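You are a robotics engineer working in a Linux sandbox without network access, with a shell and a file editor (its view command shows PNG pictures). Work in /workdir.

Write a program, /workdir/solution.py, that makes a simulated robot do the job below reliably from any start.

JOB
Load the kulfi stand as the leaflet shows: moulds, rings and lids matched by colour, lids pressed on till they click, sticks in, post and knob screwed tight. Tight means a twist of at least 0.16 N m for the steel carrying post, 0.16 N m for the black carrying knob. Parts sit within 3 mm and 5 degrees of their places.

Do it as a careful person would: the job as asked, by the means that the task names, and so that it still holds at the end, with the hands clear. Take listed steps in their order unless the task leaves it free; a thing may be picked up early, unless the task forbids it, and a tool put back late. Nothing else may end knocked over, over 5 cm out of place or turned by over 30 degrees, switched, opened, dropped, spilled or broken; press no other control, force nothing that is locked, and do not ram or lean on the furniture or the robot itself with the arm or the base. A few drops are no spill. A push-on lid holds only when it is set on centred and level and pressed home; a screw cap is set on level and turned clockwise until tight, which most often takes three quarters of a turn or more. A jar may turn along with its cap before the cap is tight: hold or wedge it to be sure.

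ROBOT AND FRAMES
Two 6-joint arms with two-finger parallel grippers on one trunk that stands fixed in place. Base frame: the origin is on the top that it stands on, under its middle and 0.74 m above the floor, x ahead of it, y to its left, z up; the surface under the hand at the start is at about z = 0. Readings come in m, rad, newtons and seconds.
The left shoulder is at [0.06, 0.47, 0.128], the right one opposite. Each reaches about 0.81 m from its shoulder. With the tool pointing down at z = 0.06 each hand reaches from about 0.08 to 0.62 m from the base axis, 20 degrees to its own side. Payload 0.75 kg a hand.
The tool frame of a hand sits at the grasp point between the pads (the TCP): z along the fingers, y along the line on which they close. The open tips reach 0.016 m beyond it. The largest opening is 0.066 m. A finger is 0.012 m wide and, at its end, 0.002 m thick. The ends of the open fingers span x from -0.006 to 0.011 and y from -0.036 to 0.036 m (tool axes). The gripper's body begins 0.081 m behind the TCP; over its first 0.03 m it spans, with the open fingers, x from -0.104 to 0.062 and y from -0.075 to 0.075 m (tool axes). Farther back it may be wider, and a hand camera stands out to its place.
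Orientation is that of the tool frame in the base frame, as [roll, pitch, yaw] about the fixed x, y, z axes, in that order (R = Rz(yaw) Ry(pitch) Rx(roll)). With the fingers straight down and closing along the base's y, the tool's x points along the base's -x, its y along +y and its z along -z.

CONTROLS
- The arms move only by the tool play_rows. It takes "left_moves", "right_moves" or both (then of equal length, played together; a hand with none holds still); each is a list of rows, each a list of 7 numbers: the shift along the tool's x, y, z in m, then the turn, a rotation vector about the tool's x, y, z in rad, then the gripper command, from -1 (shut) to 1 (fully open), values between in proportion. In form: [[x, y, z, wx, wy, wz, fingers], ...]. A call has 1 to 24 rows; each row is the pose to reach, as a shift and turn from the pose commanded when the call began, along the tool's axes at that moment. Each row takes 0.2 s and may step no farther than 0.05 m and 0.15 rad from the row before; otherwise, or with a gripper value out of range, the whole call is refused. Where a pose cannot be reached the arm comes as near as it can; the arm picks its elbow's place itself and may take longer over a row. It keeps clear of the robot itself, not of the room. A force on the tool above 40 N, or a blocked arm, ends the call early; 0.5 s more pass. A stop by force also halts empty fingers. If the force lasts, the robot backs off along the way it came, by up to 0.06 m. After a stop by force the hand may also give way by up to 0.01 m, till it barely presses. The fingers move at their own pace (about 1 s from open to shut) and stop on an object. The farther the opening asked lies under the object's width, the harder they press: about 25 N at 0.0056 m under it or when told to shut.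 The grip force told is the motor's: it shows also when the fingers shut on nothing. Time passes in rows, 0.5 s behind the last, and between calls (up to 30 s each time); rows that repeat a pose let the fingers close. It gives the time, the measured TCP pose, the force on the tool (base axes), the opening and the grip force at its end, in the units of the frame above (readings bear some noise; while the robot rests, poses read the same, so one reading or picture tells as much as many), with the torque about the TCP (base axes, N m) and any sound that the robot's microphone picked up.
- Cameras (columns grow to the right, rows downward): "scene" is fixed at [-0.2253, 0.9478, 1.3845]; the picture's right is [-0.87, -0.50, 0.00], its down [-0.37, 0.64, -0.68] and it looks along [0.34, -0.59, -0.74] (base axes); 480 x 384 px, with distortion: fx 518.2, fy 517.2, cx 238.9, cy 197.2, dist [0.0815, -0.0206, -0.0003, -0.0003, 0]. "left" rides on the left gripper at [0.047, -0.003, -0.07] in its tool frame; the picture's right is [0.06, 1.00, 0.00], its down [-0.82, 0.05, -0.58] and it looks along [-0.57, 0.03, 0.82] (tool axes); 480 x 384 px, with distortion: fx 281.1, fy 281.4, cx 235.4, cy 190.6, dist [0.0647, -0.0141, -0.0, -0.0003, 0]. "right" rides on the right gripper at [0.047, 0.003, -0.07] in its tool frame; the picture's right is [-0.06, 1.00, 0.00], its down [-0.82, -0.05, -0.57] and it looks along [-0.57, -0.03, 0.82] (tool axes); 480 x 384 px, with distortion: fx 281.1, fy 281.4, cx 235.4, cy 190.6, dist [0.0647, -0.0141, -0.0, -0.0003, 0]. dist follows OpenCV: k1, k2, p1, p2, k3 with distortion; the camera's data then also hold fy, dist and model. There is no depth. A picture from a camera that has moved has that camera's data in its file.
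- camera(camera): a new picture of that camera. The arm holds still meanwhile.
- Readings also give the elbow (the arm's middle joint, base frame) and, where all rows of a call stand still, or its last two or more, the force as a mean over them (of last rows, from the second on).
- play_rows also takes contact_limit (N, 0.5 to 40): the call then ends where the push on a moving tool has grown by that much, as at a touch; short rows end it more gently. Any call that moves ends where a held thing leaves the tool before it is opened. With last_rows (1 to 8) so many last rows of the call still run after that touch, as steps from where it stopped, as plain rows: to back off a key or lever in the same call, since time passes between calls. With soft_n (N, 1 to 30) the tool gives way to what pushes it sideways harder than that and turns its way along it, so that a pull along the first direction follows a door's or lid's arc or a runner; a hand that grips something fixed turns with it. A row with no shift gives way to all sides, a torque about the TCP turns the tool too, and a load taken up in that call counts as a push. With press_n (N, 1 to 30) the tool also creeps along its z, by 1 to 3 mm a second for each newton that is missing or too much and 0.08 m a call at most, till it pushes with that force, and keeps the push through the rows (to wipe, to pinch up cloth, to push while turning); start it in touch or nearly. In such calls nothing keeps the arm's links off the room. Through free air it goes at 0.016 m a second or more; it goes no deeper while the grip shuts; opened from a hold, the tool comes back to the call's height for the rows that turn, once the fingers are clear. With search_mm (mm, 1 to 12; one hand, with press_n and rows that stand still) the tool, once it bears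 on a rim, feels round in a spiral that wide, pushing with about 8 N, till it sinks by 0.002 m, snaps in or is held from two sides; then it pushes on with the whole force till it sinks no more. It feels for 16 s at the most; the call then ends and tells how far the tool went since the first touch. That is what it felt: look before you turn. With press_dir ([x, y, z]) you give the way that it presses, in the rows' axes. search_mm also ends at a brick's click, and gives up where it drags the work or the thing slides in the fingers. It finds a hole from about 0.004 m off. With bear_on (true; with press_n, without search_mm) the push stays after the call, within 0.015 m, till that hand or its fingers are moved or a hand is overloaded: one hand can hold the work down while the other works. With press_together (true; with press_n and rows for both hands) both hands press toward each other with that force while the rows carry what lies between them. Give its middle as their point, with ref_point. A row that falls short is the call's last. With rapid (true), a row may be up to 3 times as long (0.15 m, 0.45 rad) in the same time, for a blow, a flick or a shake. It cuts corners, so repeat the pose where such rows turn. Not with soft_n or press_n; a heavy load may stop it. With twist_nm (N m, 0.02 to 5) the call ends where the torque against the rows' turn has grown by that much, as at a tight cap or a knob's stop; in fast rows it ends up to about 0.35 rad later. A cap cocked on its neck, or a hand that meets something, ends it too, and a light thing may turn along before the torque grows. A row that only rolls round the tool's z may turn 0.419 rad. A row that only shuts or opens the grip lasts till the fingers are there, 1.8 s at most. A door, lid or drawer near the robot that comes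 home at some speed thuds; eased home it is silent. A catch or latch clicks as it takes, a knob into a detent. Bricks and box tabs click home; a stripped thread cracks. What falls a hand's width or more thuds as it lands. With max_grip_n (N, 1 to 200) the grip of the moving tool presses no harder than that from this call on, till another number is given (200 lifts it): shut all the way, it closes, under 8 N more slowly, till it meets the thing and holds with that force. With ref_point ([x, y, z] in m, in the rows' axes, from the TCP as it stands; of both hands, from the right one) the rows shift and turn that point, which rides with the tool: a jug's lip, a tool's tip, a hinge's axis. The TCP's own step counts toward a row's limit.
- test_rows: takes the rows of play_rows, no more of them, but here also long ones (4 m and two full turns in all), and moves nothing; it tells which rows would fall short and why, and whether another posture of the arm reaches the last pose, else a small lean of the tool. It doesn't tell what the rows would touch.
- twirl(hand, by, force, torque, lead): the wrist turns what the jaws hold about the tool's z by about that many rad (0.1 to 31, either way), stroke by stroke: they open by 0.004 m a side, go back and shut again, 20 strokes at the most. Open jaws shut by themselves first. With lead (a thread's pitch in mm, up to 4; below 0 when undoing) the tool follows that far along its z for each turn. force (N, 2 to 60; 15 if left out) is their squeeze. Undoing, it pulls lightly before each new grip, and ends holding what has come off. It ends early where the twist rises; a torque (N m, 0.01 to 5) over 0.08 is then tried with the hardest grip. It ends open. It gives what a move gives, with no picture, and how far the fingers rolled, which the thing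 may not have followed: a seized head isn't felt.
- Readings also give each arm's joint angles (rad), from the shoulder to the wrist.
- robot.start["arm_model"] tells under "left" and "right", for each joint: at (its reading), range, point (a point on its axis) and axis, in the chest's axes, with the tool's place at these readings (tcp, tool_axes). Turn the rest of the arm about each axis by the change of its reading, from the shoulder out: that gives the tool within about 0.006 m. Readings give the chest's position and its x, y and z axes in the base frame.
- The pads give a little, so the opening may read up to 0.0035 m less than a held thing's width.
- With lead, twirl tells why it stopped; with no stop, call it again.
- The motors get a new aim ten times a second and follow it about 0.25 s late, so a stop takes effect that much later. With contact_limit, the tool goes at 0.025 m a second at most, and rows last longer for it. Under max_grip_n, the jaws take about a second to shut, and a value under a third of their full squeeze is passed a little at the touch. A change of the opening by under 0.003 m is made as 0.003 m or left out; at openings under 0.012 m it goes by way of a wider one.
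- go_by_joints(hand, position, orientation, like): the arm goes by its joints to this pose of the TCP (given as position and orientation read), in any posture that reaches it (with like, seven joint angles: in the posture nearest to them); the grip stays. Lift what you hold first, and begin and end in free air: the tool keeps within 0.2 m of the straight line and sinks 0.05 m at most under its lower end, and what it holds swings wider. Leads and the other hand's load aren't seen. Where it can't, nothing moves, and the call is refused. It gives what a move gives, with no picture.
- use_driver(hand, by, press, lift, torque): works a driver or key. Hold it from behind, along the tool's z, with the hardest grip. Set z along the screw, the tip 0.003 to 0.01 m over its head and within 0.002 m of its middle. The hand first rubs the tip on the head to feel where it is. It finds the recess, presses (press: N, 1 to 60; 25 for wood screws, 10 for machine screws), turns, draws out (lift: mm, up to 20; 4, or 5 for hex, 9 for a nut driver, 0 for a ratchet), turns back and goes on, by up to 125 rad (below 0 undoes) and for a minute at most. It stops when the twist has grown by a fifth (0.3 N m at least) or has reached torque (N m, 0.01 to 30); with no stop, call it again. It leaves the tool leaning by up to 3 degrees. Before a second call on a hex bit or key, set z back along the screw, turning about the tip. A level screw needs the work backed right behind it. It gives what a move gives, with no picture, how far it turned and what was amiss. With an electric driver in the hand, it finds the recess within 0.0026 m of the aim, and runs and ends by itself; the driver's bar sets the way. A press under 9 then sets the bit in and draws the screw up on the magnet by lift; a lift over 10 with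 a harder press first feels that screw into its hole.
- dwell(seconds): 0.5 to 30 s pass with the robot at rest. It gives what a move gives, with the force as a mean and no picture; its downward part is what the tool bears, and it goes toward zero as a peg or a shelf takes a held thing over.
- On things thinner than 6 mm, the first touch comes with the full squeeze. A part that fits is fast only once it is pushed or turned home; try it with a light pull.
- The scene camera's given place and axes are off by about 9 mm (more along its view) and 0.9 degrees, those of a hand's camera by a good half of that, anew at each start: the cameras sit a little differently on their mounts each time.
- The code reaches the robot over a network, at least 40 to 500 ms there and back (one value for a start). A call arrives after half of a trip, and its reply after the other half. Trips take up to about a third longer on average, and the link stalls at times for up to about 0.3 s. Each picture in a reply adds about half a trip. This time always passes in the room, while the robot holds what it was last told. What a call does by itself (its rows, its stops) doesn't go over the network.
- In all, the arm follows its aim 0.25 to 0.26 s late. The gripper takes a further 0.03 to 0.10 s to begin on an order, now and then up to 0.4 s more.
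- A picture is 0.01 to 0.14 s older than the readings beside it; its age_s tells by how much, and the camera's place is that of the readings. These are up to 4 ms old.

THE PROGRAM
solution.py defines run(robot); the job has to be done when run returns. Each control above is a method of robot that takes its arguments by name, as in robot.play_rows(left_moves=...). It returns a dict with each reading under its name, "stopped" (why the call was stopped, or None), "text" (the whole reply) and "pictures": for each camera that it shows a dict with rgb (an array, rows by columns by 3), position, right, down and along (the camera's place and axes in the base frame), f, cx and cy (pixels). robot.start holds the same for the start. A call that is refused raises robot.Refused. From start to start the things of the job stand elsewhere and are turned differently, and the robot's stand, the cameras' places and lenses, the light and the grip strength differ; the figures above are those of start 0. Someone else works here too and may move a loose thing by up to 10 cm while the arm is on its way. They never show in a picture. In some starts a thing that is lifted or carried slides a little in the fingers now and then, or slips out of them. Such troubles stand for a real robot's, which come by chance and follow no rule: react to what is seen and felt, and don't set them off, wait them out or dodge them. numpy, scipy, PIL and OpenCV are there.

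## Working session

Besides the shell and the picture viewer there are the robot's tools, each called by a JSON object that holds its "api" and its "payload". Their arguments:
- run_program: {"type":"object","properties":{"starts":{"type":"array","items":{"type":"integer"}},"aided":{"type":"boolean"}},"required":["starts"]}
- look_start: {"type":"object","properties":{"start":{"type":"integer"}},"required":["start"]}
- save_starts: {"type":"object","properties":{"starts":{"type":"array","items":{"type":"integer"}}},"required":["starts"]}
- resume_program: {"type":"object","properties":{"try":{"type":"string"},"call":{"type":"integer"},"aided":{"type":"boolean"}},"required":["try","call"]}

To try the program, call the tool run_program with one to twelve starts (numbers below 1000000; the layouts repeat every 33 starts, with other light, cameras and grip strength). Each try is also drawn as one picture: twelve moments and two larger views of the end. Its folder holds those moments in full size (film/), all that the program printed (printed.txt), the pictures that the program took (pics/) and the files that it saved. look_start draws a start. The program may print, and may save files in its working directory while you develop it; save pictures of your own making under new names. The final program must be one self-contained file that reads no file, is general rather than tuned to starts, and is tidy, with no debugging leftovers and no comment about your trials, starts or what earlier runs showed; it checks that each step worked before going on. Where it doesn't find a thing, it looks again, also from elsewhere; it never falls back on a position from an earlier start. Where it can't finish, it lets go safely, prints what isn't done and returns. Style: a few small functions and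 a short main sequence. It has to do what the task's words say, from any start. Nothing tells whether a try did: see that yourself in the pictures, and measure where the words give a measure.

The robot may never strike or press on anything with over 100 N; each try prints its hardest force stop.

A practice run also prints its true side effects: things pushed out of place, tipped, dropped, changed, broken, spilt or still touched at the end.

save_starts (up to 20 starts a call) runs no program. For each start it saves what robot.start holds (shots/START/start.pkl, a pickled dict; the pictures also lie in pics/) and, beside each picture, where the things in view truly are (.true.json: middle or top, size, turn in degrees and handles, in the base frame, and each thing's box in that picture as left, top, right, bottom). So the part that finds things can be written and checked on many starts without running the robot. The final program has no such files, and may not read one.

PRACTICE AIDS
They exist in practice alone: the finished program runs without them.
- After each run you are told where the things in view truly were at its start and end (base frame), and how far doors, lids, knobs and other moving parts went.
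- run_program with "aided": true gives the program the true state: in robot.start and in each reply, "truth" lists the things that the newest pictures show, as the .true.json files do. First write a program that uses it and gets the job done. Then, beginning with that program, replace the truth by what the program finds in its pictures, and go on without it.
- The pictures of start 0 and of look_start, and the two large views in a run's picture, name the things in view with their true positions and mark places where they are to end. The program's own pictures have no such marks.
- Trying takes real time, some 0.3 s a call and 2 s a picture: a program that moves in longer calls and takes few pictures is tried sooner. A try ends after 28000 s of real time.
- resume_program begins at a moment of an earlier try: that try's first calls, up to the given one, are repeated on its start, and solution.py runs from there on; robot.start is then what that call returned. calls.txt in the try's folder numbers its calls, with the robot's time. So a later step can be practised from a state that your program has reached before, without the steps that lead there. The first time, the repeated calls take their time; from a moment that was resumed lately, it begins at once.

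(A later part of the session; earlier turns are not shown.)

```bash
cd /workdir; cp -r src src_034; python3 - <<'E'
import glob,re
for r in sorted(glob.glob('runs/034_start*/notes.txt')):
    seq=[]; out=[]
    for l in open(r):
        w=l.split()
        if len(w)>2 and w[1]=='twist': seq.append(float(w[2]))
        if len(w)>2 and w[1]=='stroke' and w[2]=='True': out.append('stall@%.1f'%float(w[3]))
        if len(w)>2 and w[1]=='tighten':
            out.append('idle %.2f: '%seq[0]+' '.join('%.2f'%(s-seq[0]) for s in seq[1:])); seq=[]
    print(r[5:17],' | '.join(out))
E
for s in 338 353; do echo == $s; grep -n " stand \|=====\|stroke\|tighten" runs/034_start$s/notes.txt | tr -s ' ' | tail -42 | cut -c1-150; done; ls runs/034_start338 runs/034_start338/film
```

```text
034_start330 stall@25.0 | idle 0.02: 0.36 | stall@11.4 | stall@13.0 | stall@37.6 | idle 0.06: 0.17 0.18 0.21 0.25
034_start331 stall@25.3 | idle 0.07: 0.25 | stall@20.5 | stall@38.4 | idle 0.07: 0.14 0.18 0.29
034_start332 stall@25.1 | idle 0.07: 0.30 | stall@43.0 | idle 0.06: 0.31
034_start333 stall@25.5 | idle 0.06: 0.24 | stall@38.0 | idle 0.06: 0.25
034_start335 stall@25.0 | idle 0.08: 0.28 | stall@38.4 | idle 0.05: 0.21 0.25
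034_start337 stall@25.3 | idle 0.08: 0.22 0.24 | stall@37.7 | idle 0.09: 0.27
034_start338 stall@25.3 | idle 0.06: 0.21 0.17 0.20 0.26 | stall@37.8 | idle 0.06: 0.04 0.31
034_start340 stall@25.1 | idle 0.07: 0.20 0.24 | stall@37.4 | idle 0.06: 0.23
034_start341 stall@25.1 | idle 0.08: 0.25 | stall@37.9 | idle 0.09: 0.13 0.17 0.22 0.21 0.23
034_start353 stall@25.4 | idle 0.06: 0.20 0.14 0.06 0.07 0.10 0.14 0.18 0.21 0.25 | stall@37.7 | idle 0.07: 0.29
034_start356 stall@25.4 | idle 0.07: 0.26 | stall@38.0 | idle 0.10: 0.19 0.21 0.21 0.24
034_start357 stall@26.6 | idle 0.05: 0.31 | stall@37.8 | idle 0.05: -0.03 0.24
== 338
261: 452 ===== blue mould's stick clock None real 1047 cpu 88
276: 473 ===== purple mould's stick clock None real 1086 cpu 95
291: 494 ===== green mould's stick clock None real 1116 cpu 98
306: 514 ===== red mould's stick clock None real 1146 cpu 100
321: 539 ===== yellow mould's stick clock None real 1178 cpu 102
337: 562 ===== post clock None real 1209 cpu 104
344: 573 stand True 1 199 0.59 [-0.2 -0.1 -0.2 0.3 -0.1 0.9] [ 0.3504 0.0474 -0.0002] yaw -2.96
346: 576 stand True 1 333 0.6 [-0. 0. -0.3 0.9 -0.1 -0.2] [ 0.3504 0.0473 -0.0003] yaw -2.96
353: 586 stand True 1 194 0.57 [ 0.4 0. -0.2 0.6 -0.3 -4.3] [ 0.35 0.0472 -0.0002] yaw -2.964
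354: 589 stand True 1 145 0.55 [-1. -1.3 -0.2 0.9 -0. 1. ] [ 0.3508 0.0487 -0.0002] yaw -2.963
357: 600 stroke False 5.4019
358: 603 stand True 1 144 0.54 [-1. -0.5 -0.3 0.7 -0. -0.3] [ 0.3506 0.049 -0.0003] yaw -2.963
361: 612 stroke False 10.7998
362: 615 stand True 1 144 0.55 [-1. -0.5 -0.3 0.9 0. 5.3] [ 0.3507 0.0493 -0.0003] yaw -2.958
365: 622 stroke False 16.1953
366: 625 stand True 1 140 0.55 [-1.6 -0.9 -0.2 0.9 0.1 5.9] [ 0.3511 0.0502 -0.0002] yaw -2.952
369: 633 stroke False 21.5969
370: 636 stand True 1 138 0.54 [-1.4 -0.8 -0.2 0.8 0. 8.3] [ 0.3513 0.0513 -0.0002] yaw -2.944
374: 645 stroke True 25.266
376: 650 stand True 7 162 0.57 [-0. -3.1 -0.2 0.8 -0.1 16.4] [ 0.3513 0.0518 -0.0002] yaw -2.928
383: 671 tighten 0.2625
385: 674 ===== knob clock 1298.3 real 1497 cpu 118
393: 686 stand True 1 158 0.61 [-0.5 -1. -0.2 0.3 0.2 -0.3] [ 0.3516 0.0529 -0.0002] yaw -2.928
403: 702 stand True 1 181 0.53 [ 0.5 1.3 -0.2 0.5 0. -0.3] [ 0.3513 0.0515 -0.0002] yaw -2.928
404: 705 stand True 1 168 0.55 [-0.8 -1.6 -0.2 0.5 -0.1 0.5] [ 0.3517 0.0532 -0.0002] yaw -2.928
407: 716 stroke False 5.3951
408: 719 stand True 1 159 0.55 [-1.4 -1.1 -0.2 0.5 -0. 4.4] [ 0.3518 0.0538 -0.0002] yaw -2.923
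411: 731 stroke False 10.7947
412: 734 stand True 1 165 0.56 [ 0. -0.4 -0.1 0.5 -0.1 -0.4] [ 0.3517 0.054 -0.0001] yaw -2.924
415: 744 stroke False 16.1952
416: 747 stand True 1 165 0.57 [-1.2 -0.9 -0.2 0.6 0.1 17.1] [ 0.3525 0.0556 -0.0002] yaw -2.906
419: 754 stroke False 21.592
420: 757 stand True 1 157 0.55 [-2.2 -1.1 -0.2 0.6 -0.1 26.5] [ 0.3537 0.058 -0.0002] yaw -2.88
423: 766 stroke False 26.99
424: 769 stand True 1 166 0.58 [-1. -0.7 -0.1 0.3 -0.1 9.1] [ 0.354 0.0587 -0.0001] yaw -2.871
427: 780 stroke False 32.3916
428: 783 stand True 1 169 0.59 [-0.1 -0.7 -0.1 0.7 -0.1 -0.7] [ 0.3539 0.059 -0.0001] yaw -2.872
431: 794 stroke False 37.7803
432: 797 stand True 1 164 0.56 [-1.2 -0.7 -0.2 0.5 0.1 9. ] [ 0.3545 0.0598 -0.0002] yaw -2.863
436: 805 stroke True 37.8198
438: 811 stand True 1 157 0.61 [ 1.1 1.3 -0.3 0.6 -0.1 -0.5] [ 0.3538 0.0583 -0.0003] yaw -2.863
443: 824 tighten 0.3135
== 353
283: 462 ===== orange mould's stick clock None real 985 cpu 84
298: 484 ===== red mould's stick clock None real 1013 cpu 86
313: 507 ===== purple mould's stick clock None real 1040 cpu 89
329: 530 ===== post clock None real 1068 cpu 91
336: 541 stand True 1 124 0.56 [-0.4 1.5 -0.3 -0.7 -0.3 6.7] [ 0.3387 0.0508 -0.0003] yaw -1.288
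338: 544 stand True 1 201 0.55 [ 0.2 -0.1 -0.7 -1.2 -0.5 -1. ] [ 0.3387 0.0506 -0.0007] yaw -1.289
345: 552 stand True 1 124 0.45 [ 0.2 -0.4 -0.6 -0.5 -0.1 3.1] [ 0.3384 0.0503 -0.0006] yaw -1.286
346: 555 stand True 1 136 0.54 [-1.4 -1.2 -0.5 -0.1 -0.4 -2. ] [ 0.3368 0.0513 -0.0005] yaw -1.288
349: 564 stroke False 5.406
350: 567 stand True 1 145 0.55 [-0.7 -0.2 -0.4 -0.1 -0.2 -0.8] [ 0.3366 0.0514 -0.0004] yaw -1.289
353: 576 stroke False 10.8004
354: 579 stand True 1 134 0.52 [ 0.3 -0.6 -0.3 -0.2 -0.1 -0.1] [ 0.3364 0.0513 -0.0003] yaw -1.289
357: 590 stroke False 16.1992
358: 593 stand True 1 124 0.5 [-0.6 1.3 -0.3 0.1 -0.4 -0.8] [ 0.3366 0.0515 -0.0003] yaw -1.29
361: 601 stroke False 21.5963
362: 604 stand True 1 128 0.52 [-0.3 1.6 -0.4 -0. -0.3 31.5] [ 0.3381 0.0541 -0.0004] yaw -1.258
366: 614 stroke True 25.3564
368: 619 stand True 1 89 0.41 [ 2.1 0.3 -0.5 -0.4 0.1 4.5] [ 0.3394 0.0532 -0.0005] yaw -1.254
380: 656 tighten 0.247
382: 659 ===== knob clock 1070.4 real 1348 cpu 101
390: 673 stand True 1 102 0.55 [-0.3 1. -0.2 -0.7 -0.2 -5.5] [ 0.3403 0.0538 -0.0002] yaw -1.259
398: 681 ===== knob clock 1105.0 real 1378 cpu 104
400: 683 stand True 1 105 0.56 [-0.2 0.4 -0.2 -0.6 -0.1 -1.8] [ 0.3406 0.0541 -0.0002] yaw -1.261
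408: 691 ===== knob clock 1119.6 real 1396 cpu 106
410: 693 stand True 1 108 0.59 [ 0.1 -0.3 -0.3 -0.6 -0.1 4.3] [ 0.3403 0.0539 -0.0003] yaw -1.257
420: 709 stand True 1 137 0.47 [ 0.4 -0.8 -0.6 -0.6 -0.1 0.7] [ 0.3397 0.0532 -0.0006] yaw -1.256
421: 712 stand True 7 88 0.39 [-1.5 -1.1 -0.3 -0.1 -0.2 -1.3] [ 0.3383 0.0543 -0.0003] yaw -1.257
424: 721 stroke False 5.3972
425: 724 stand True 1 114 0.49 [-0.8 1. -0.4 -0.1 -0. 1.1] [ 0.3382 0.0547 -0.0004] yaw -1.256
428: 735 stroke False 10.79
429: 738 stand True 1 102 0.45 [-0.6 1.1 -0.3 -0.1 -0.1 17.3] [ 0.3389 0.0561 -0.0003] yaw -1.239
432: 748 stroke False 16.1899
433: 751 stand True 1 108 0.5 [-0.6 0.6 -0.4 -0.2 -0.1 0.2] [ 0.3387 0.0563 -0.0004] yaw -1.239
436: 760 stroke False 21.5848
437: 763 stand True 1 100 0.45 [-1. 2.1 -0.3 -0.2 -0.1 39.4] [ 0.3405 0.0598 -0.0003] yaw -1.199
440: 771 stroke False 26.981
441: 774 stand True 1 101 0.49 [-0.8 0.5 -0.4 -0.2 0.1 -0.3] [ 0.3404 0.0601 -0.0004] yaw -1.2
444: 784 stroke False 32.3802
445: 787 stand True 1 103 0.52 [-1.2 -0.4 -0.3 -0.1 -0. -1. ] [ 0.3401 0.0601 -0.0003] yaw -1.201
449: 800 stroke True 37.7343
451: 806 stand True 1 106 0.48 [ 1. 1.1 -0.6 -0.8 0. 3.2] [ 0.3414 0.0589 -0.0006] yaw -1.198
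455: 814 tighten 0.2924
runs/034_start338:
calls.txt
cp_Knob.pkl
cp_Lid.pkl
cp_Mould.pkl
cp_Post.pkl
cp_Stick.pkl
cp_knob_on.pkl
cp_post_on.pkl
film
film.png
log.pkl
notes.txt
pics
printed.txt
solution.py

runs/034_start338/film:
00_0s.png
01_46s.png
02_103s.png
03_149s.png
04_273s.png
05_375s.png
06_592s.png
07_813s.png
08_1004s.png
09_1173s.png
10_1449s.png
11_1658s.png
```

View /workdir/runs/034_start338/film.png

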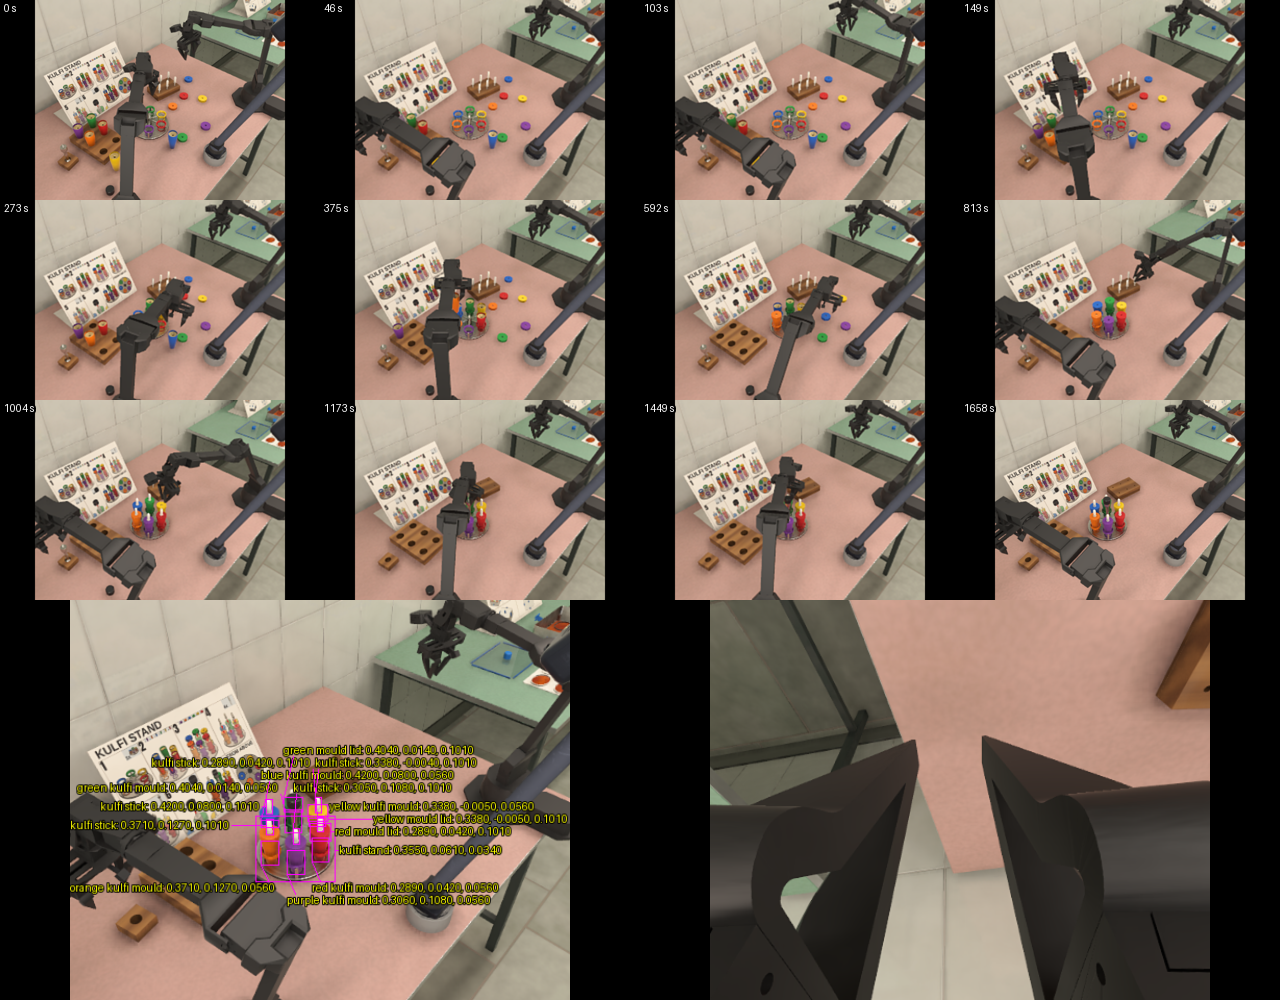

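```bash
cd /workdir; cat src/c_vis.py src/d_stand.py
```

```text
# ---------------------------------------------------------------- pictures and outlines

TABLE_COLOUR = np.array([160.0, 126.0, 114.0])
PAINTS = {  # hue from, to; saturation from, to; brightness from, to; after white balance on the table
    "red": (-14, 10, 0.52, 1, 35, 999),
    "orange": [(12, 30, 0.70, 1, 75, 999), (12, 37, 0.62, 1, 165, 999)],  # the second range: over-exposed
    "yellow": [(33, 58, 0.60, 1, 50, 165), (38, 66, 0.60, 1, 50, 999), (44, 66, 0.42, 1, 160, 999)],
    "green": (80, 155, 0.25, 1, 25, 999),
    "blue": (198, 238, 0.27, 1, 30, 999),
    "purple": (255, 330, 0.25, 1, 28, 999),
    "kulfi": (29, 52, 0.30, 0.60, 70, 999),
    "white": (-30, 330, 0, 0.20, 115, 999),
    "black": (-30, 330, 0, 0.40, 0, 58),
    "grey": (-30, 330, 0, 0.17, 0, 120),
    "steel": (-30, 330, 0, 0.21, 62, 999),
    "dull": (-30, 330, 0, 0.23, 30, 999),
    "wood": (18, 36, 0.45, 0.75, 55, 190),
    "table": (-2, 22, 0.20, 0.40, 85, 215),
}
ANY = ("any",)  # one paint all over, of no particular colour
FINGER_OUTLINE = np.array([(10, -1.2, 15), (-3, -1.2, 15), (-25, -1, -60), (-25, 100, -60), (3, 100, 15), (3, 32, 15)]) * 1e-3


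def camera_pose(picture):
    axes = np.transpose([picture["right"], picture["down"], picture["along"]])
    return pose(picture["position"], Rotation.from_matrix(axes).as_rotvec())


def sample(image, pixels, outside=0):
    pixels = np.asarray(pixels, np.float32)
    return cv2.remap(image, pixels[..., 0], pixels[..., 1], cv2.INTER_LINEAR, borderValue=outside)


def paint_masks(rgb):
    """Where each paint shows, packed into bits."""
    hsv, masks = cv2.cvtColor(rgb, cv2.COLOR_RGB2HSV), {}
    hsv[..., 0] = (hsv[..., 0] + 30) % 360 - 30
    for paint, ranges in PAINTS.items():
        shows = [cv2.inRange(hsv, *limits.T) for limits in np.reshape(ranges, (-1, 3, 2)).astype(float)]
        masks[paint] = np.packbits(np.any(shows, axis=0), axis=1)
    return masks


class View:
    """A hand camera's picture, with the camera's true pose and the things that may hide others in it."""

    def __init__(self, picture, arm):
        self.arm, self.lens, self.q = arm, {key: picture[key] for key in ("f", "fy", "cx", "cy", "dist")}, arm.joints()
        self.given = inv(arm.forward(self.q)[0]) @ camera_pose(picture)
        self.width = float(arm.value("width"))
        self.update()
        self.rgb = cv2.GaussianBlur(picture["rgb"].astype(np.float32), (0, 0), 0.7)
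        self.rgb *= self.white_balance()
        self.masks, self.clear, self.things = paint_masks(self.rgb), self.beside_fingers(), []

    def update(self):
        """Takes the poses of tool and camera from the arm's calibration as it stands now."""
        T, self.jacobian = self.arm.forward(self.q + self.arm.errors[:6])
        self.tool = T @ self.given @ inv(self.arm.mount)
        self.camera = T @ self.given @ twist(self.arm.errors[6:])

    def white_balance(self):
        """Channel gains that give the table its usual colour; kept from earlier where little table shows."""
        pixels = self.rgb[::4, ::4].reshape(-1, 3) + 1
        tint, usual = np.log(pixels[:, ::2] / pixels[:, 1:2]), np.log(TABLE_COLOUR[::2] / TABLE_COLOUR[1])
        centre = usual if self.arm.balance is None else usual - np.log(self.arm.balance[::2] / self.arm.balance[1])
        for spread in (0.14, 0.1, 0.07, 0.05) if self.arm.balance is None else (0.05,):
            table = (norm(tint - centre) < spread) & (pixels[:, 1] > 60)
            centre = np.median(tint[table], axis=0) if table.any() else centre
        if table.mean() > 0.15:
            self.arm.balance = (TABLE_COLOUR / np.median(pixels[table], axis=0)).astype(np.float32)
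        return 1.0 if self.arm.balance is None else self.arm.balance

    def beside_fingers(self):
        """1 where the picture is not taken up by the fingers."""
        clear = np.ones(self.rgb.shape[:2], np.float32)
        for side in (-1, 1):
            corners = self.project(apply(self.tool, (FINGER_OUTLINE + [0, self.width / 2, 0]) * [1, side, 1]))
            cv2.fillPoly(clear, [np.round(corners).astype(np.int32)], 0)
        return clear

    def mask(self, *paints):
        bits = np.bitwise_or.reduce([self.masks[paint] for paint in paints])
        return np.unpackbits(bits, axis=1, count=self.clear.shape[1]) * self.clear

    def project(self, points):
        local = (np.asarray(points) - self.camera[:3, 3]) @ self.camera[:3, :3]
        flat = local[..., :2] / np.maximum(local[..., 2:], 1e-3)
        r2, lens = np.minimum((flat ** 2).sum(-1, keepdims=True), 2.0), self.lens
        flat = flat * (1 + lens["dist"][0] * r2 + lens["dist"][1] * r2 ** 2)
        return flat * [lens["f"], lens["fy"]] + [lens["cx"], lens["cy"]]

    def edges(self, paints, pixels, normals, span):
        """Where the paints end (with none, the sharpest edge) along each normal, to a fraction of a pixel; and which were found."""
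        steps = np.arange(-span - 6, span + 6.1, 0.5)
        line = pixels[:, None] + normals[:, None] * steps[:, None]
        rgb, clear = sample(self.rgb, line), sample(self.clear, line) > 0.99

        def at(values, offset):
            return values[:, 12 + offset:len(steps) - 12 + offset]

        before, slope, after = (norm(at(rgb, i + 1) - at(rgb, i - 1)) for i in (-1, 0, 1))
        score = slope * (slope >= before) * (slope >= after) * at(clear, -5) * at(clear, 5)
        score *= np.exp(-0.5 * (steps[12:-12] / span) ** 2)
        if paints and paints != ANY:
            inside = sample(self.mask(*paints), line)
            score *= np.maximum.reduce([at(inside, -3), at(inside, -5), 0.7 * at(inside, -8), 0.5 * at(inside, -12)])
            score *= 1 - np.minimum(at(inside, 3), at(inside, 6))
        best = np.arange(len(score)), score.argmax(axis=1)
        a, b, c = before[best], slope[best], after[best]
        offset = steps[best[1] + 12] + 0.25 * (a - c) / np.minimum(a - 2 * b + c, -1e-6)
        found = score[best] > 2.5
        return pixels + normals * np.where(found, offset, 0)[:, None], found


class Cone:
    """A round piece of a thing, or a hole: radii r0 and r1 at heights z0 and z1. With paints None it only hides others."""

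    def __init__(self, paints, z0, r0, z1, r1, hole=False, at=(0, 0, 0)):
        self.paints, self.z0, self.r0, self.z1, self.r1, self.hole, self.at = paints, z0, r0, z1, r1, hole, np.array(at)

    def outline(self, eye):
        """Points of the outline as seen from eye, the direction it runs in, and the way out of the material."""
        eye, slope = eye - self.at, (self.r1 - self.r0) / (self.z1 - self.z0)
        out = heading(np.linspace(0, 2 * np.pi, 48 if self.r1 > 0.01 else 20, endpoint=False))
        level = self.r0 + slope * (eye[2] - self.z0)
        low = ((out @ eye > level) != self.hole) == (eye[2] > (self.z0 + self.z1) / 2)
        points = out * np.where(low, self.r0, self.r1)[:, None] + np.outer(np.where(low, self.z0, self.z1), UP)
        along = np.cross(UP, out)
        if not self.hole and norm(eye[:2]) > abs(level):
            share = np.linspace(0, 1, int((self.z1 - self.z0) / 0.003) + 2)[1:-1, None]
            for sign in (-1, 1):
                way = heading(np.arctan2(eye[1], eye[0]) + sign * np.arccos(level / norm(eye[:2])))
                a, b = way * self.r0 + UP * self.z0, way * self.r1 + UP * self.z1
                points, out = np.vstack([points, a + share * (b - a)]), np.vstack([out, 0 * share + way])
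                along = np.vstack([along, 0 * share + unit(b - a)])
        return points + self.at, along, (slope * UP - out if self.hole else out - slope * UP)

    def covers(self, eye, points, paints):
        """Which of the points this piece hides; if it has their paints, also those it stands behind."""
        share = np.linspace(0, 1, 12)[:, None]
        far = (self.z0 + share * (self.z1 - self.z0) - eye[2]) / (points[:, 2] - eye[2] + 1e-9)
        across = (eye - self.at)[:2] + far[..., None] * (points - eye)[:, :2]
        within = norm(across) < self.r0 + share * (self.r1 - self.r0) - 1e-4
        return (within & (far > 0) & ((far < 1) | (self.paints == paints != ()))).any(axis=0)


class Edge:
    """A straight edge that hides nothing and is never hidden."""

    paints, hole = (), True

    def __init__(self, a, b):
        self.points = np.linspace(a, b, 20)[2:-2]

    def outline(self, eye):
        along = np.gradient(self.points, axis=0)
        return self.points, unit(along), unit(np.cross(along, self.points - eye))


def trace(view, shape, T, span, others):
    """Pairs the shape's outline with edges in the picture: model points, edge pixels, normals, and how many should show."""
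    eye, pieces, shown = apply(inv(T), view.camera[:3, 3]), [(np.zeros((0, 3)), np.zeros((0, 2)), np.zeros((0, 2)))], 0
    for cone in (cone for cone in shape if cone.paints is not None):
        points, along, out = cone.outline(eye)
        bare = sample(view.clear, view.project(apply(T, points))[None])[0] > 0.99
        for cones, S in [(shape * (not cone.hole), np.eye(4))] + [(cones, inv(P) @ T) for cones, P in others]:
            for other in cones:
                if other is not cone and not other.hole and bare.any():
                    bare &= ~other.covers(apply(S, eye), apply(S, points), () if cone.hole else cone.paints)
        if bare.any():
            points, along, out = points[bare], along[bare], out[bare]
            pixels = view.project(apply(T, points))
            normals = unit(view.project(apply(T, points + 1e-5 * along)) - pixels)[:, ::-1] * [1, -1]
            normals *= np.sign(((view.project(apply(T, points + 1e-5 * out)) - pixels) * normals).sum(1))[:, None]
            edge, found = view.edges(cone.paints, pixels, normals, span)
            shown += len(points)
            pieces.append((points[found], edge[found], normals[found]))
    return (*(np.concatenate(x) for x in zip(*pieces)), shown)


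class Fit:
    """A shape's pose fitted to its outline in some views.

    play: how far each freedom may give, turning about the height pivot. own: the things that the shape stands for.
    """

    def __init__(self, views, shape, T, play, spans=(8, 5, 3, 2), pivot=0.0, own=()):
        play, x = np.maximum(play, 1e-7), np.zeros(6)
        before, after = T @ pose(pivot * UP), pose(-pivot * UP)

        def misses(x):
            S = before @ twist(x) @ after
            return np.concatenate([((view.project(apply(S, points)) - edge) * normals).sum(1)
                                   for view, (points, edge, normals, _) in zip(views, traces)])

        for span in spans:
            traces = [trace(view, shape, before @ twist(x) @ after, span,
                            [(thing.body, P) for thing, P in view.things if thing not in own]) for view in views]
            for scale in (span / 2, span / 4, span / 5):
                miss = misses(x)
                J = np.transpose([(misses(x + d) - miss) / 1e-6 for d in 1e-6 * np.eye(6)])
                weight = 1 / (1 + (miss / scale) ** 2)
                self.information = J.T @ (J * weight[:, None])
                x = x - np.linalg.solve(self.information + np.diag(play ** -2.0), J.T @ (miss * weight) + x / play ** 2)
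        self.shape, self.pose, self.change = shape, before @ twist(x) @ after, x
        self.count = int((np.abs(misses(x)) < 0.4 * spans[-1]).sum())
        shown = sum(t[3] for t in traces)
        self.share, self.score = self.count / max(1, shown), 1.5 * self.count - 0.5 * shown

# ---------------------------------------------------------------- the stand and the calibration

RING_SPREAD, RING_TOP = 0.068, 0.047
RING_PLACES = dict(zip(COLOURS, RING_SPREAD * heading(np.arange(6) * np.pi / 3)))
RINGS = [Cone((colour,), RING_TOP - 0.0074, r0, RING_TOP, r1, hole, at) for colour, at in RING_PLACES.items()
         for r0, r1, hole in ((0.0248, 0.0248, False), (0.0177, 0.0183, True))]
PAD_CORNERS = np.array([(8.3, 33.27, 16), (-2.2, 33.27, 16), (-7.3, 33.27, -14)]) * 1e-3
PAD_EDGES = [Edge(a * side, b * side) for a, b in zip(PAD_CORNERS, PAD_CORNERS[1:]) for side in ([1, 1, 1], [1, -1, 1])]
ERROR_SIZES = np.r_[0.025, 0.01, 0.01, 0.06, 0.04, 0.07, [0.007] * 3, [0.01] * 3]
CELL = 0.003


def floor_grid(centre, half, height):
    """A level patch of points, CELL apart, indexed by x and then y."""
    xs, ys = (middle + np.arange(-size, size + 1e-9, CELL) for middle, size in zip(centre, np.broadcast_to(half, 2)))
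    return np.stack(np.meshgrid(xs, ys, [height], indexing="ij"), axis=-1)[:, :, 0]


def band(inner, outer):
    """A kernel that averages over the ring between two radii."""
    steps = np.arange(-int(outer / CELL), int(outer / CELL) + 1) * CELL
    radius = np.hypot(*np.meshgrid(steps, steps))
    kernel = ((radius >= inner) & (radius <= outer)).astype(np.float32)
    return kernel / kernel.sum()


def colour_pattern(view, near, half, heights):
    """Where the six colours best lie round a middle, each at its height: that pose, and each colour's point and pixel."""
    grid, pixels, scores = floor_grid(near, half + 0.1, 0), [], []
    for colour, height in zip(COLOURS, heights):
        pixels.append(view.project(grid + height * UP))
        flat, hollow = sample(view.mask(colour), pixels[-1]), 0.3 * (height < RING_TOP)
        scores.append(cv2.filter2D(flat, -1, band(0.017, 0.026)) - hollow * cv2.filter2D(flat, -1, band(0, 0.012)))
    slack = [cv2.dilate(score, np.ones((5, 5))) + 0.2 * score for score in scores]
    best = (2, None, None)
    for yaw in np.radians(np.arange(0, 360, 5)):
        cells = np.round(RING_SPREAD * heading(yaw + np.arange(6) * np.pi / 3)[:, :2] / CELL).astype(int)
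        total = sum(np.roll(score, -cell, axis=(0, 1)) for score, cell in zip(slack, cells))[33:-33, 33:-33]
        if total.max() > best[0]:
            middle = np.add(np.unravel_index(total.argmax(), total.shape), 33)
            best = total.max(), pose(grid[tuple(middle)], (0, 0, yaw)), middle + cells
    if best[1] is None:
        return None, []
    pairs = []
    for score, pixel, (i, j), place, height in zip(scores, pixels, best[2], RING_PLACES.values(), heights):
        patch = score[i - 4:i + 5, j - 4:j + 5]
        if patch.max() > 0.4:
            pairs.append((place + height * UP, pixel[i - 4:i + 5, j - 4:j + 5][np.unravel_index(patch.argmax(), patch.shape)]))
    return best[1], pairs


def spot_stand(view, near, half, heights, play):
    """The stand's rough pose in one view, from the pattern of its colours; or None."""
    start, pairs = colour_pattern(view, near, half, heights)
    if len(pairs) < 3:
        return None
    model, seen = map(np.array, zip(*pairs))
    x = least_squares(lambda x: np.r_[(view.project(apply(start @ twist(x), model)) - seen).ravel(), x / play],
                      np.zeros(6), loss="soft_l1", f_scale=2, x_scale=play).x
    return start @ twist(x)


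def sight_stand(view, near, half):
    """The empty stand fitted in one view with all six freedoms, or None."""
    rough = spot_stand(view, near, half, [RING_TOP - 0.003] * 6, np.r_[0.03, 0.03, 0.015, 0.06, 0.06, 0.2] / 2)
    if rough is not None:
        fit = Fit([view], RINGS, rough, np.r_[[0.03] * 3, [0.15] * 3], spans=(6, 5, 4, 3, 2))
        if fit.count > 170 and fit.share > 0.5:
            return fit
    return None


def sight_fingers(views):
    """The open fingers fitted in what the views have in common."""
    view = copy.copy(views[0])
    view.rgb, view.clear = np.median([view.rgb for view in views], axis=0), np.ones_like(view.clear)
    fit = Fit([view], PAD_EDGES, view.tool, np.r_[[0.004] * 3, [0.008] * 3], spans=(14, 8, 4, 2))
    return view, fit, inv(view.camera) @ fit.pose


def motion_of(T, point):
    """Turns a small shift of a point and turn about it, in base axes, into a twist of the frame T."""
    R, lever = T[:3, :3].T, np.cross(np.eye(3), T[:3, 3] - point).T
    return np.block([[R, R @ lever], [np.zeros((3, 3)), R]])


def adjust(arms, sightings):
    """Fits the arms' errors and the stand's place to the sightings; gives the stand's pose and each misfit."""
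    prior = np.r_[np.tile(ERROR_SIZES, len(arms)), 1, 1, 1] ** -2.0
    first = sightings[0][1].pose
    stand = pose(first[:3, 3] * [1, 1, 0], (0, 0, np.arctan2(first[1, 0], first[0, 0])))
    for round_ in range(12):
        H, misfits = np.diag(prior), []
        gradient = prior * np.r_[np.concatenate([arm.errors for arm in arms]), 0, 0, 0]
        for view, fit, seen in sightings:
            view.update()
            J, first_column = np.zeros((6, len(prior))), 12 * arms.index(view.arm)
            J[:, first_column + 6:first_column + 12] = motion_of(seen, np.zeros(3))
            target, noise = view.tool, (0.00005, 0.01)
            if fit.shape is RINGS:
                J[:, first_column:first_column + 6] = motion_of(stand, view.tool[:3, 3]) @ view.jacobian
                J[[0, 1, 5], [-3, -2, -1]] = -1
                target, noise = stand, (0.0004, 0.001)
            weight = inv(0.25 * inv(fit.information) + np.diag(np.repeat(noise, 3) ** 2))
            miss = untwist(inv(target) @ view.camera @ seen)
            misfits.append(np.sqrt(miss @ weight @ miss))
            weight /= 1 + (misfits[-1] / 5) ** 2 * (round_ > 2)
            H, gradient = H + J.T @ weight @ J, gradient + J.T @ weight @ miss
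        step = -np.linalg.solve(H, gradient)
        for arm, change in zip(arms, step[:-3].reshape(-1, 12)):
            arm.errors = arm.errors + change
        stand = stand @ pose((step[-3], step[-2], 0), (0, 0, step[-1]))
    return stand, np.array(misfits)


def eye_on(arm, point, distance, yaw, lean, roll=0.0, ray=(-0.24, 0, 0.97)):
    """The tool pose whose camera sees the point along that ray (tool axes), yaw counted from the shoulder."""
    T = tool_pose((0, 0, 0), arm.bearing(point) + yaw, lean, roll)
    return shifted(T, point - apply(T, arm.mount[:3, 3] + distance * np.array(ray)))


def parked(arm):
    place = arm.shoulder * [1, 1, 0] + [0.3, 0.04 * arm.side, 0.27]
    return tool_pose(place, arm.bearing(place), 0.15)


def find_stand(arm):
    """Looks over the middle of the table until the stand shows."""
    for x, y in ((0.33, 0), (0.25, 0.08), (0.41, 0.08), (0.41, -0.08), (0.25, -0.08), (0.17, 0)):
        arm.go(eye_on(arm, np.array([x, y, 0.0]), 0.42, 0, 0.3))
        view = arm.look()
        fit = sight_stand(view, (x, y), 0.2)
        if fit:
            return view, fit, inv(view.camera) @ fit.pose
    raise Trouble("the stand is nowhere to be seen")


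def calibration_poses(arm, centre):
    """Views of the stand from wrist postures that differ as much as the reach allows."""
    for yaw, lean, roll in ((0, 0.75, 0), (0.6, 0.5, 0.3), (1.4, 0.3, 0.1), (0.7, 0.2, -0.35), (0, -0.25, 0),
                            (-0.7, 0.2, 0.35), (-1.4, 0.3, -0.1), (-0.6, 0.5, -0.3), (0, 0.3, 0)):
        for extra, distance in itertools.product(np.arange(0, 0.7, 0.07), (0.25, 0.29, 0.33, 0.38)):
            T = eye_on(arm, centre + RING_TOP * UP, distance, yaw, lean, roll)
            T = pose(centre) @ pose(turn=-extra * heading(arm.bearing(centre) + np.pi / 2)) @ pose(-centre) @ T
            if T[2, 3] > 0.185 and arm.stretch(T) < REACH - 0.005 and arm.solve(T) is not None:
                yield T
                break


def calibrate(table):
    """Calibrates both arms on the stand and notes where it is."""
    arms, sightings = table.arms, []
    for arm in arms:
        arm.errors = np.zeros(12)
    for arm, other in (arms, arms[::-1]):
        other.go(parked(other))
        table.busy = arm
        sightings.append(find_stand(arm))
        stand, _ = adjust(arms, sightings)
        for T in calibration_poses(arm, stand[:3, 3]):
            arm.go(T)
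            view = arm.look()
            fit = sight_stand(view, stand[:2, 3], 0.07)
            if fit:
                sightings.append((view, fit, inv(view.camera) @ fit.pose))
                stand, _ = adjust(arms, sightings)
        views = [view for view, *_ in sightings if view.arm is arm]
        sightings.append(sight_fingers(views))
        stand, misfits = adjust(arms, sightings)
        if len(views) < 5 or (misfits > 12).sum() > 2:
            raise Trouble("its pictures do not agree")
    table.stand.found = stand
```

```bash
cd /workdir; python3 - <<'E'
import glob,re,collections
# summary of troubles, and of the mean miss per part kind
for r in sorted(glob.glob('runs/03[34]_start*/notes.txt')):
    cur=None; out=[]
    for l in open(r):
        w=l.split()
        if len(w)>2 and w[1]=='=====': cur=' '.join(w[2:w.index('clock')])
        if len(w)>2 and w[1]=='TROUBLE': out.append(cur+': '+' '.join(w[2:]))
        if len(w)>2 and w[1] in('FROM','SET'): out.append(cur+': '+w[1])
    print(r[5:17],'; '.join(out).replace('it did not go in','miss'))
E
```

```text
033_start298 post: miss; knob: SET
033_start299 yellow lid: SET; post: it has left the fingers; post: it is nowhere to be seen within reach; post: it is nowhere to be seen within reach; post: it is nowhere to be seen within reach; post: it is nowhere to be seen within reach; post: it is nowhere to be seen within reach; post: it is nowhere to be seen within reach
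033_start300 blue lid: SET; blue mould's stick: miss
033_start301 purple lid: miss; blue lid: SET; knob: miss
033_start310 orange lid: SET; purple lid: SET; blue lid: SET; red lid: miss; knob: miss
033_start313 orange mould: SET; red lid: miss; yellow lid: miss; yellow lid: miss; post: SET; knob: SET
033_start314 yellow mould: SET; blue lid: SET; orange lid: miss; post: miss
033_start316 blue lid: SET; knob: SET
033_start318 red mould: SET; orange lid: miss; orange lid: miss; orange lid: miss; knob: it has been moved; knob: SET
033_start319 purple mould: SET; yellow lid: SET; knob: miss; knob: miss; knob: miss
033_start322 yellow mould: miss; red mould: SET; blue lid: SET; orange lid: miss; orange lid: miss; orange lid: miss; post: SET; knob: SET
033_start327 yellow mould: SET; red mould: SET; post: SET
034_start330 blue mould's stick: miss
034_start331 yellow mould: SET; blue lid: it has been moved; post: miss; knob: SET
034_start332 yellow lid: SET
034_start333 blue lid: SET; green mould's stick: miss; knob: miss
034_start335 blue lid: miss; knob: miss
034_start337 blue lid: SET; knob: miss; knob: miss; knob: miss
034_start338 orange lid: SET; blue lid: SET
034_start340 blue lid: SET; yellow lid: it has been moved; red lid: miss
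034_start341 green lid: miss; blue lid: miss; post: miss; knob: SET
034_start353 blue lid: SET; knob: miss; knob: miss
034_start356 orange lid: SET; yellow lid: miss; knob: miss; knob: miss; knob: miss
034_start357 yellow mould: SET; blue lid: SET
```

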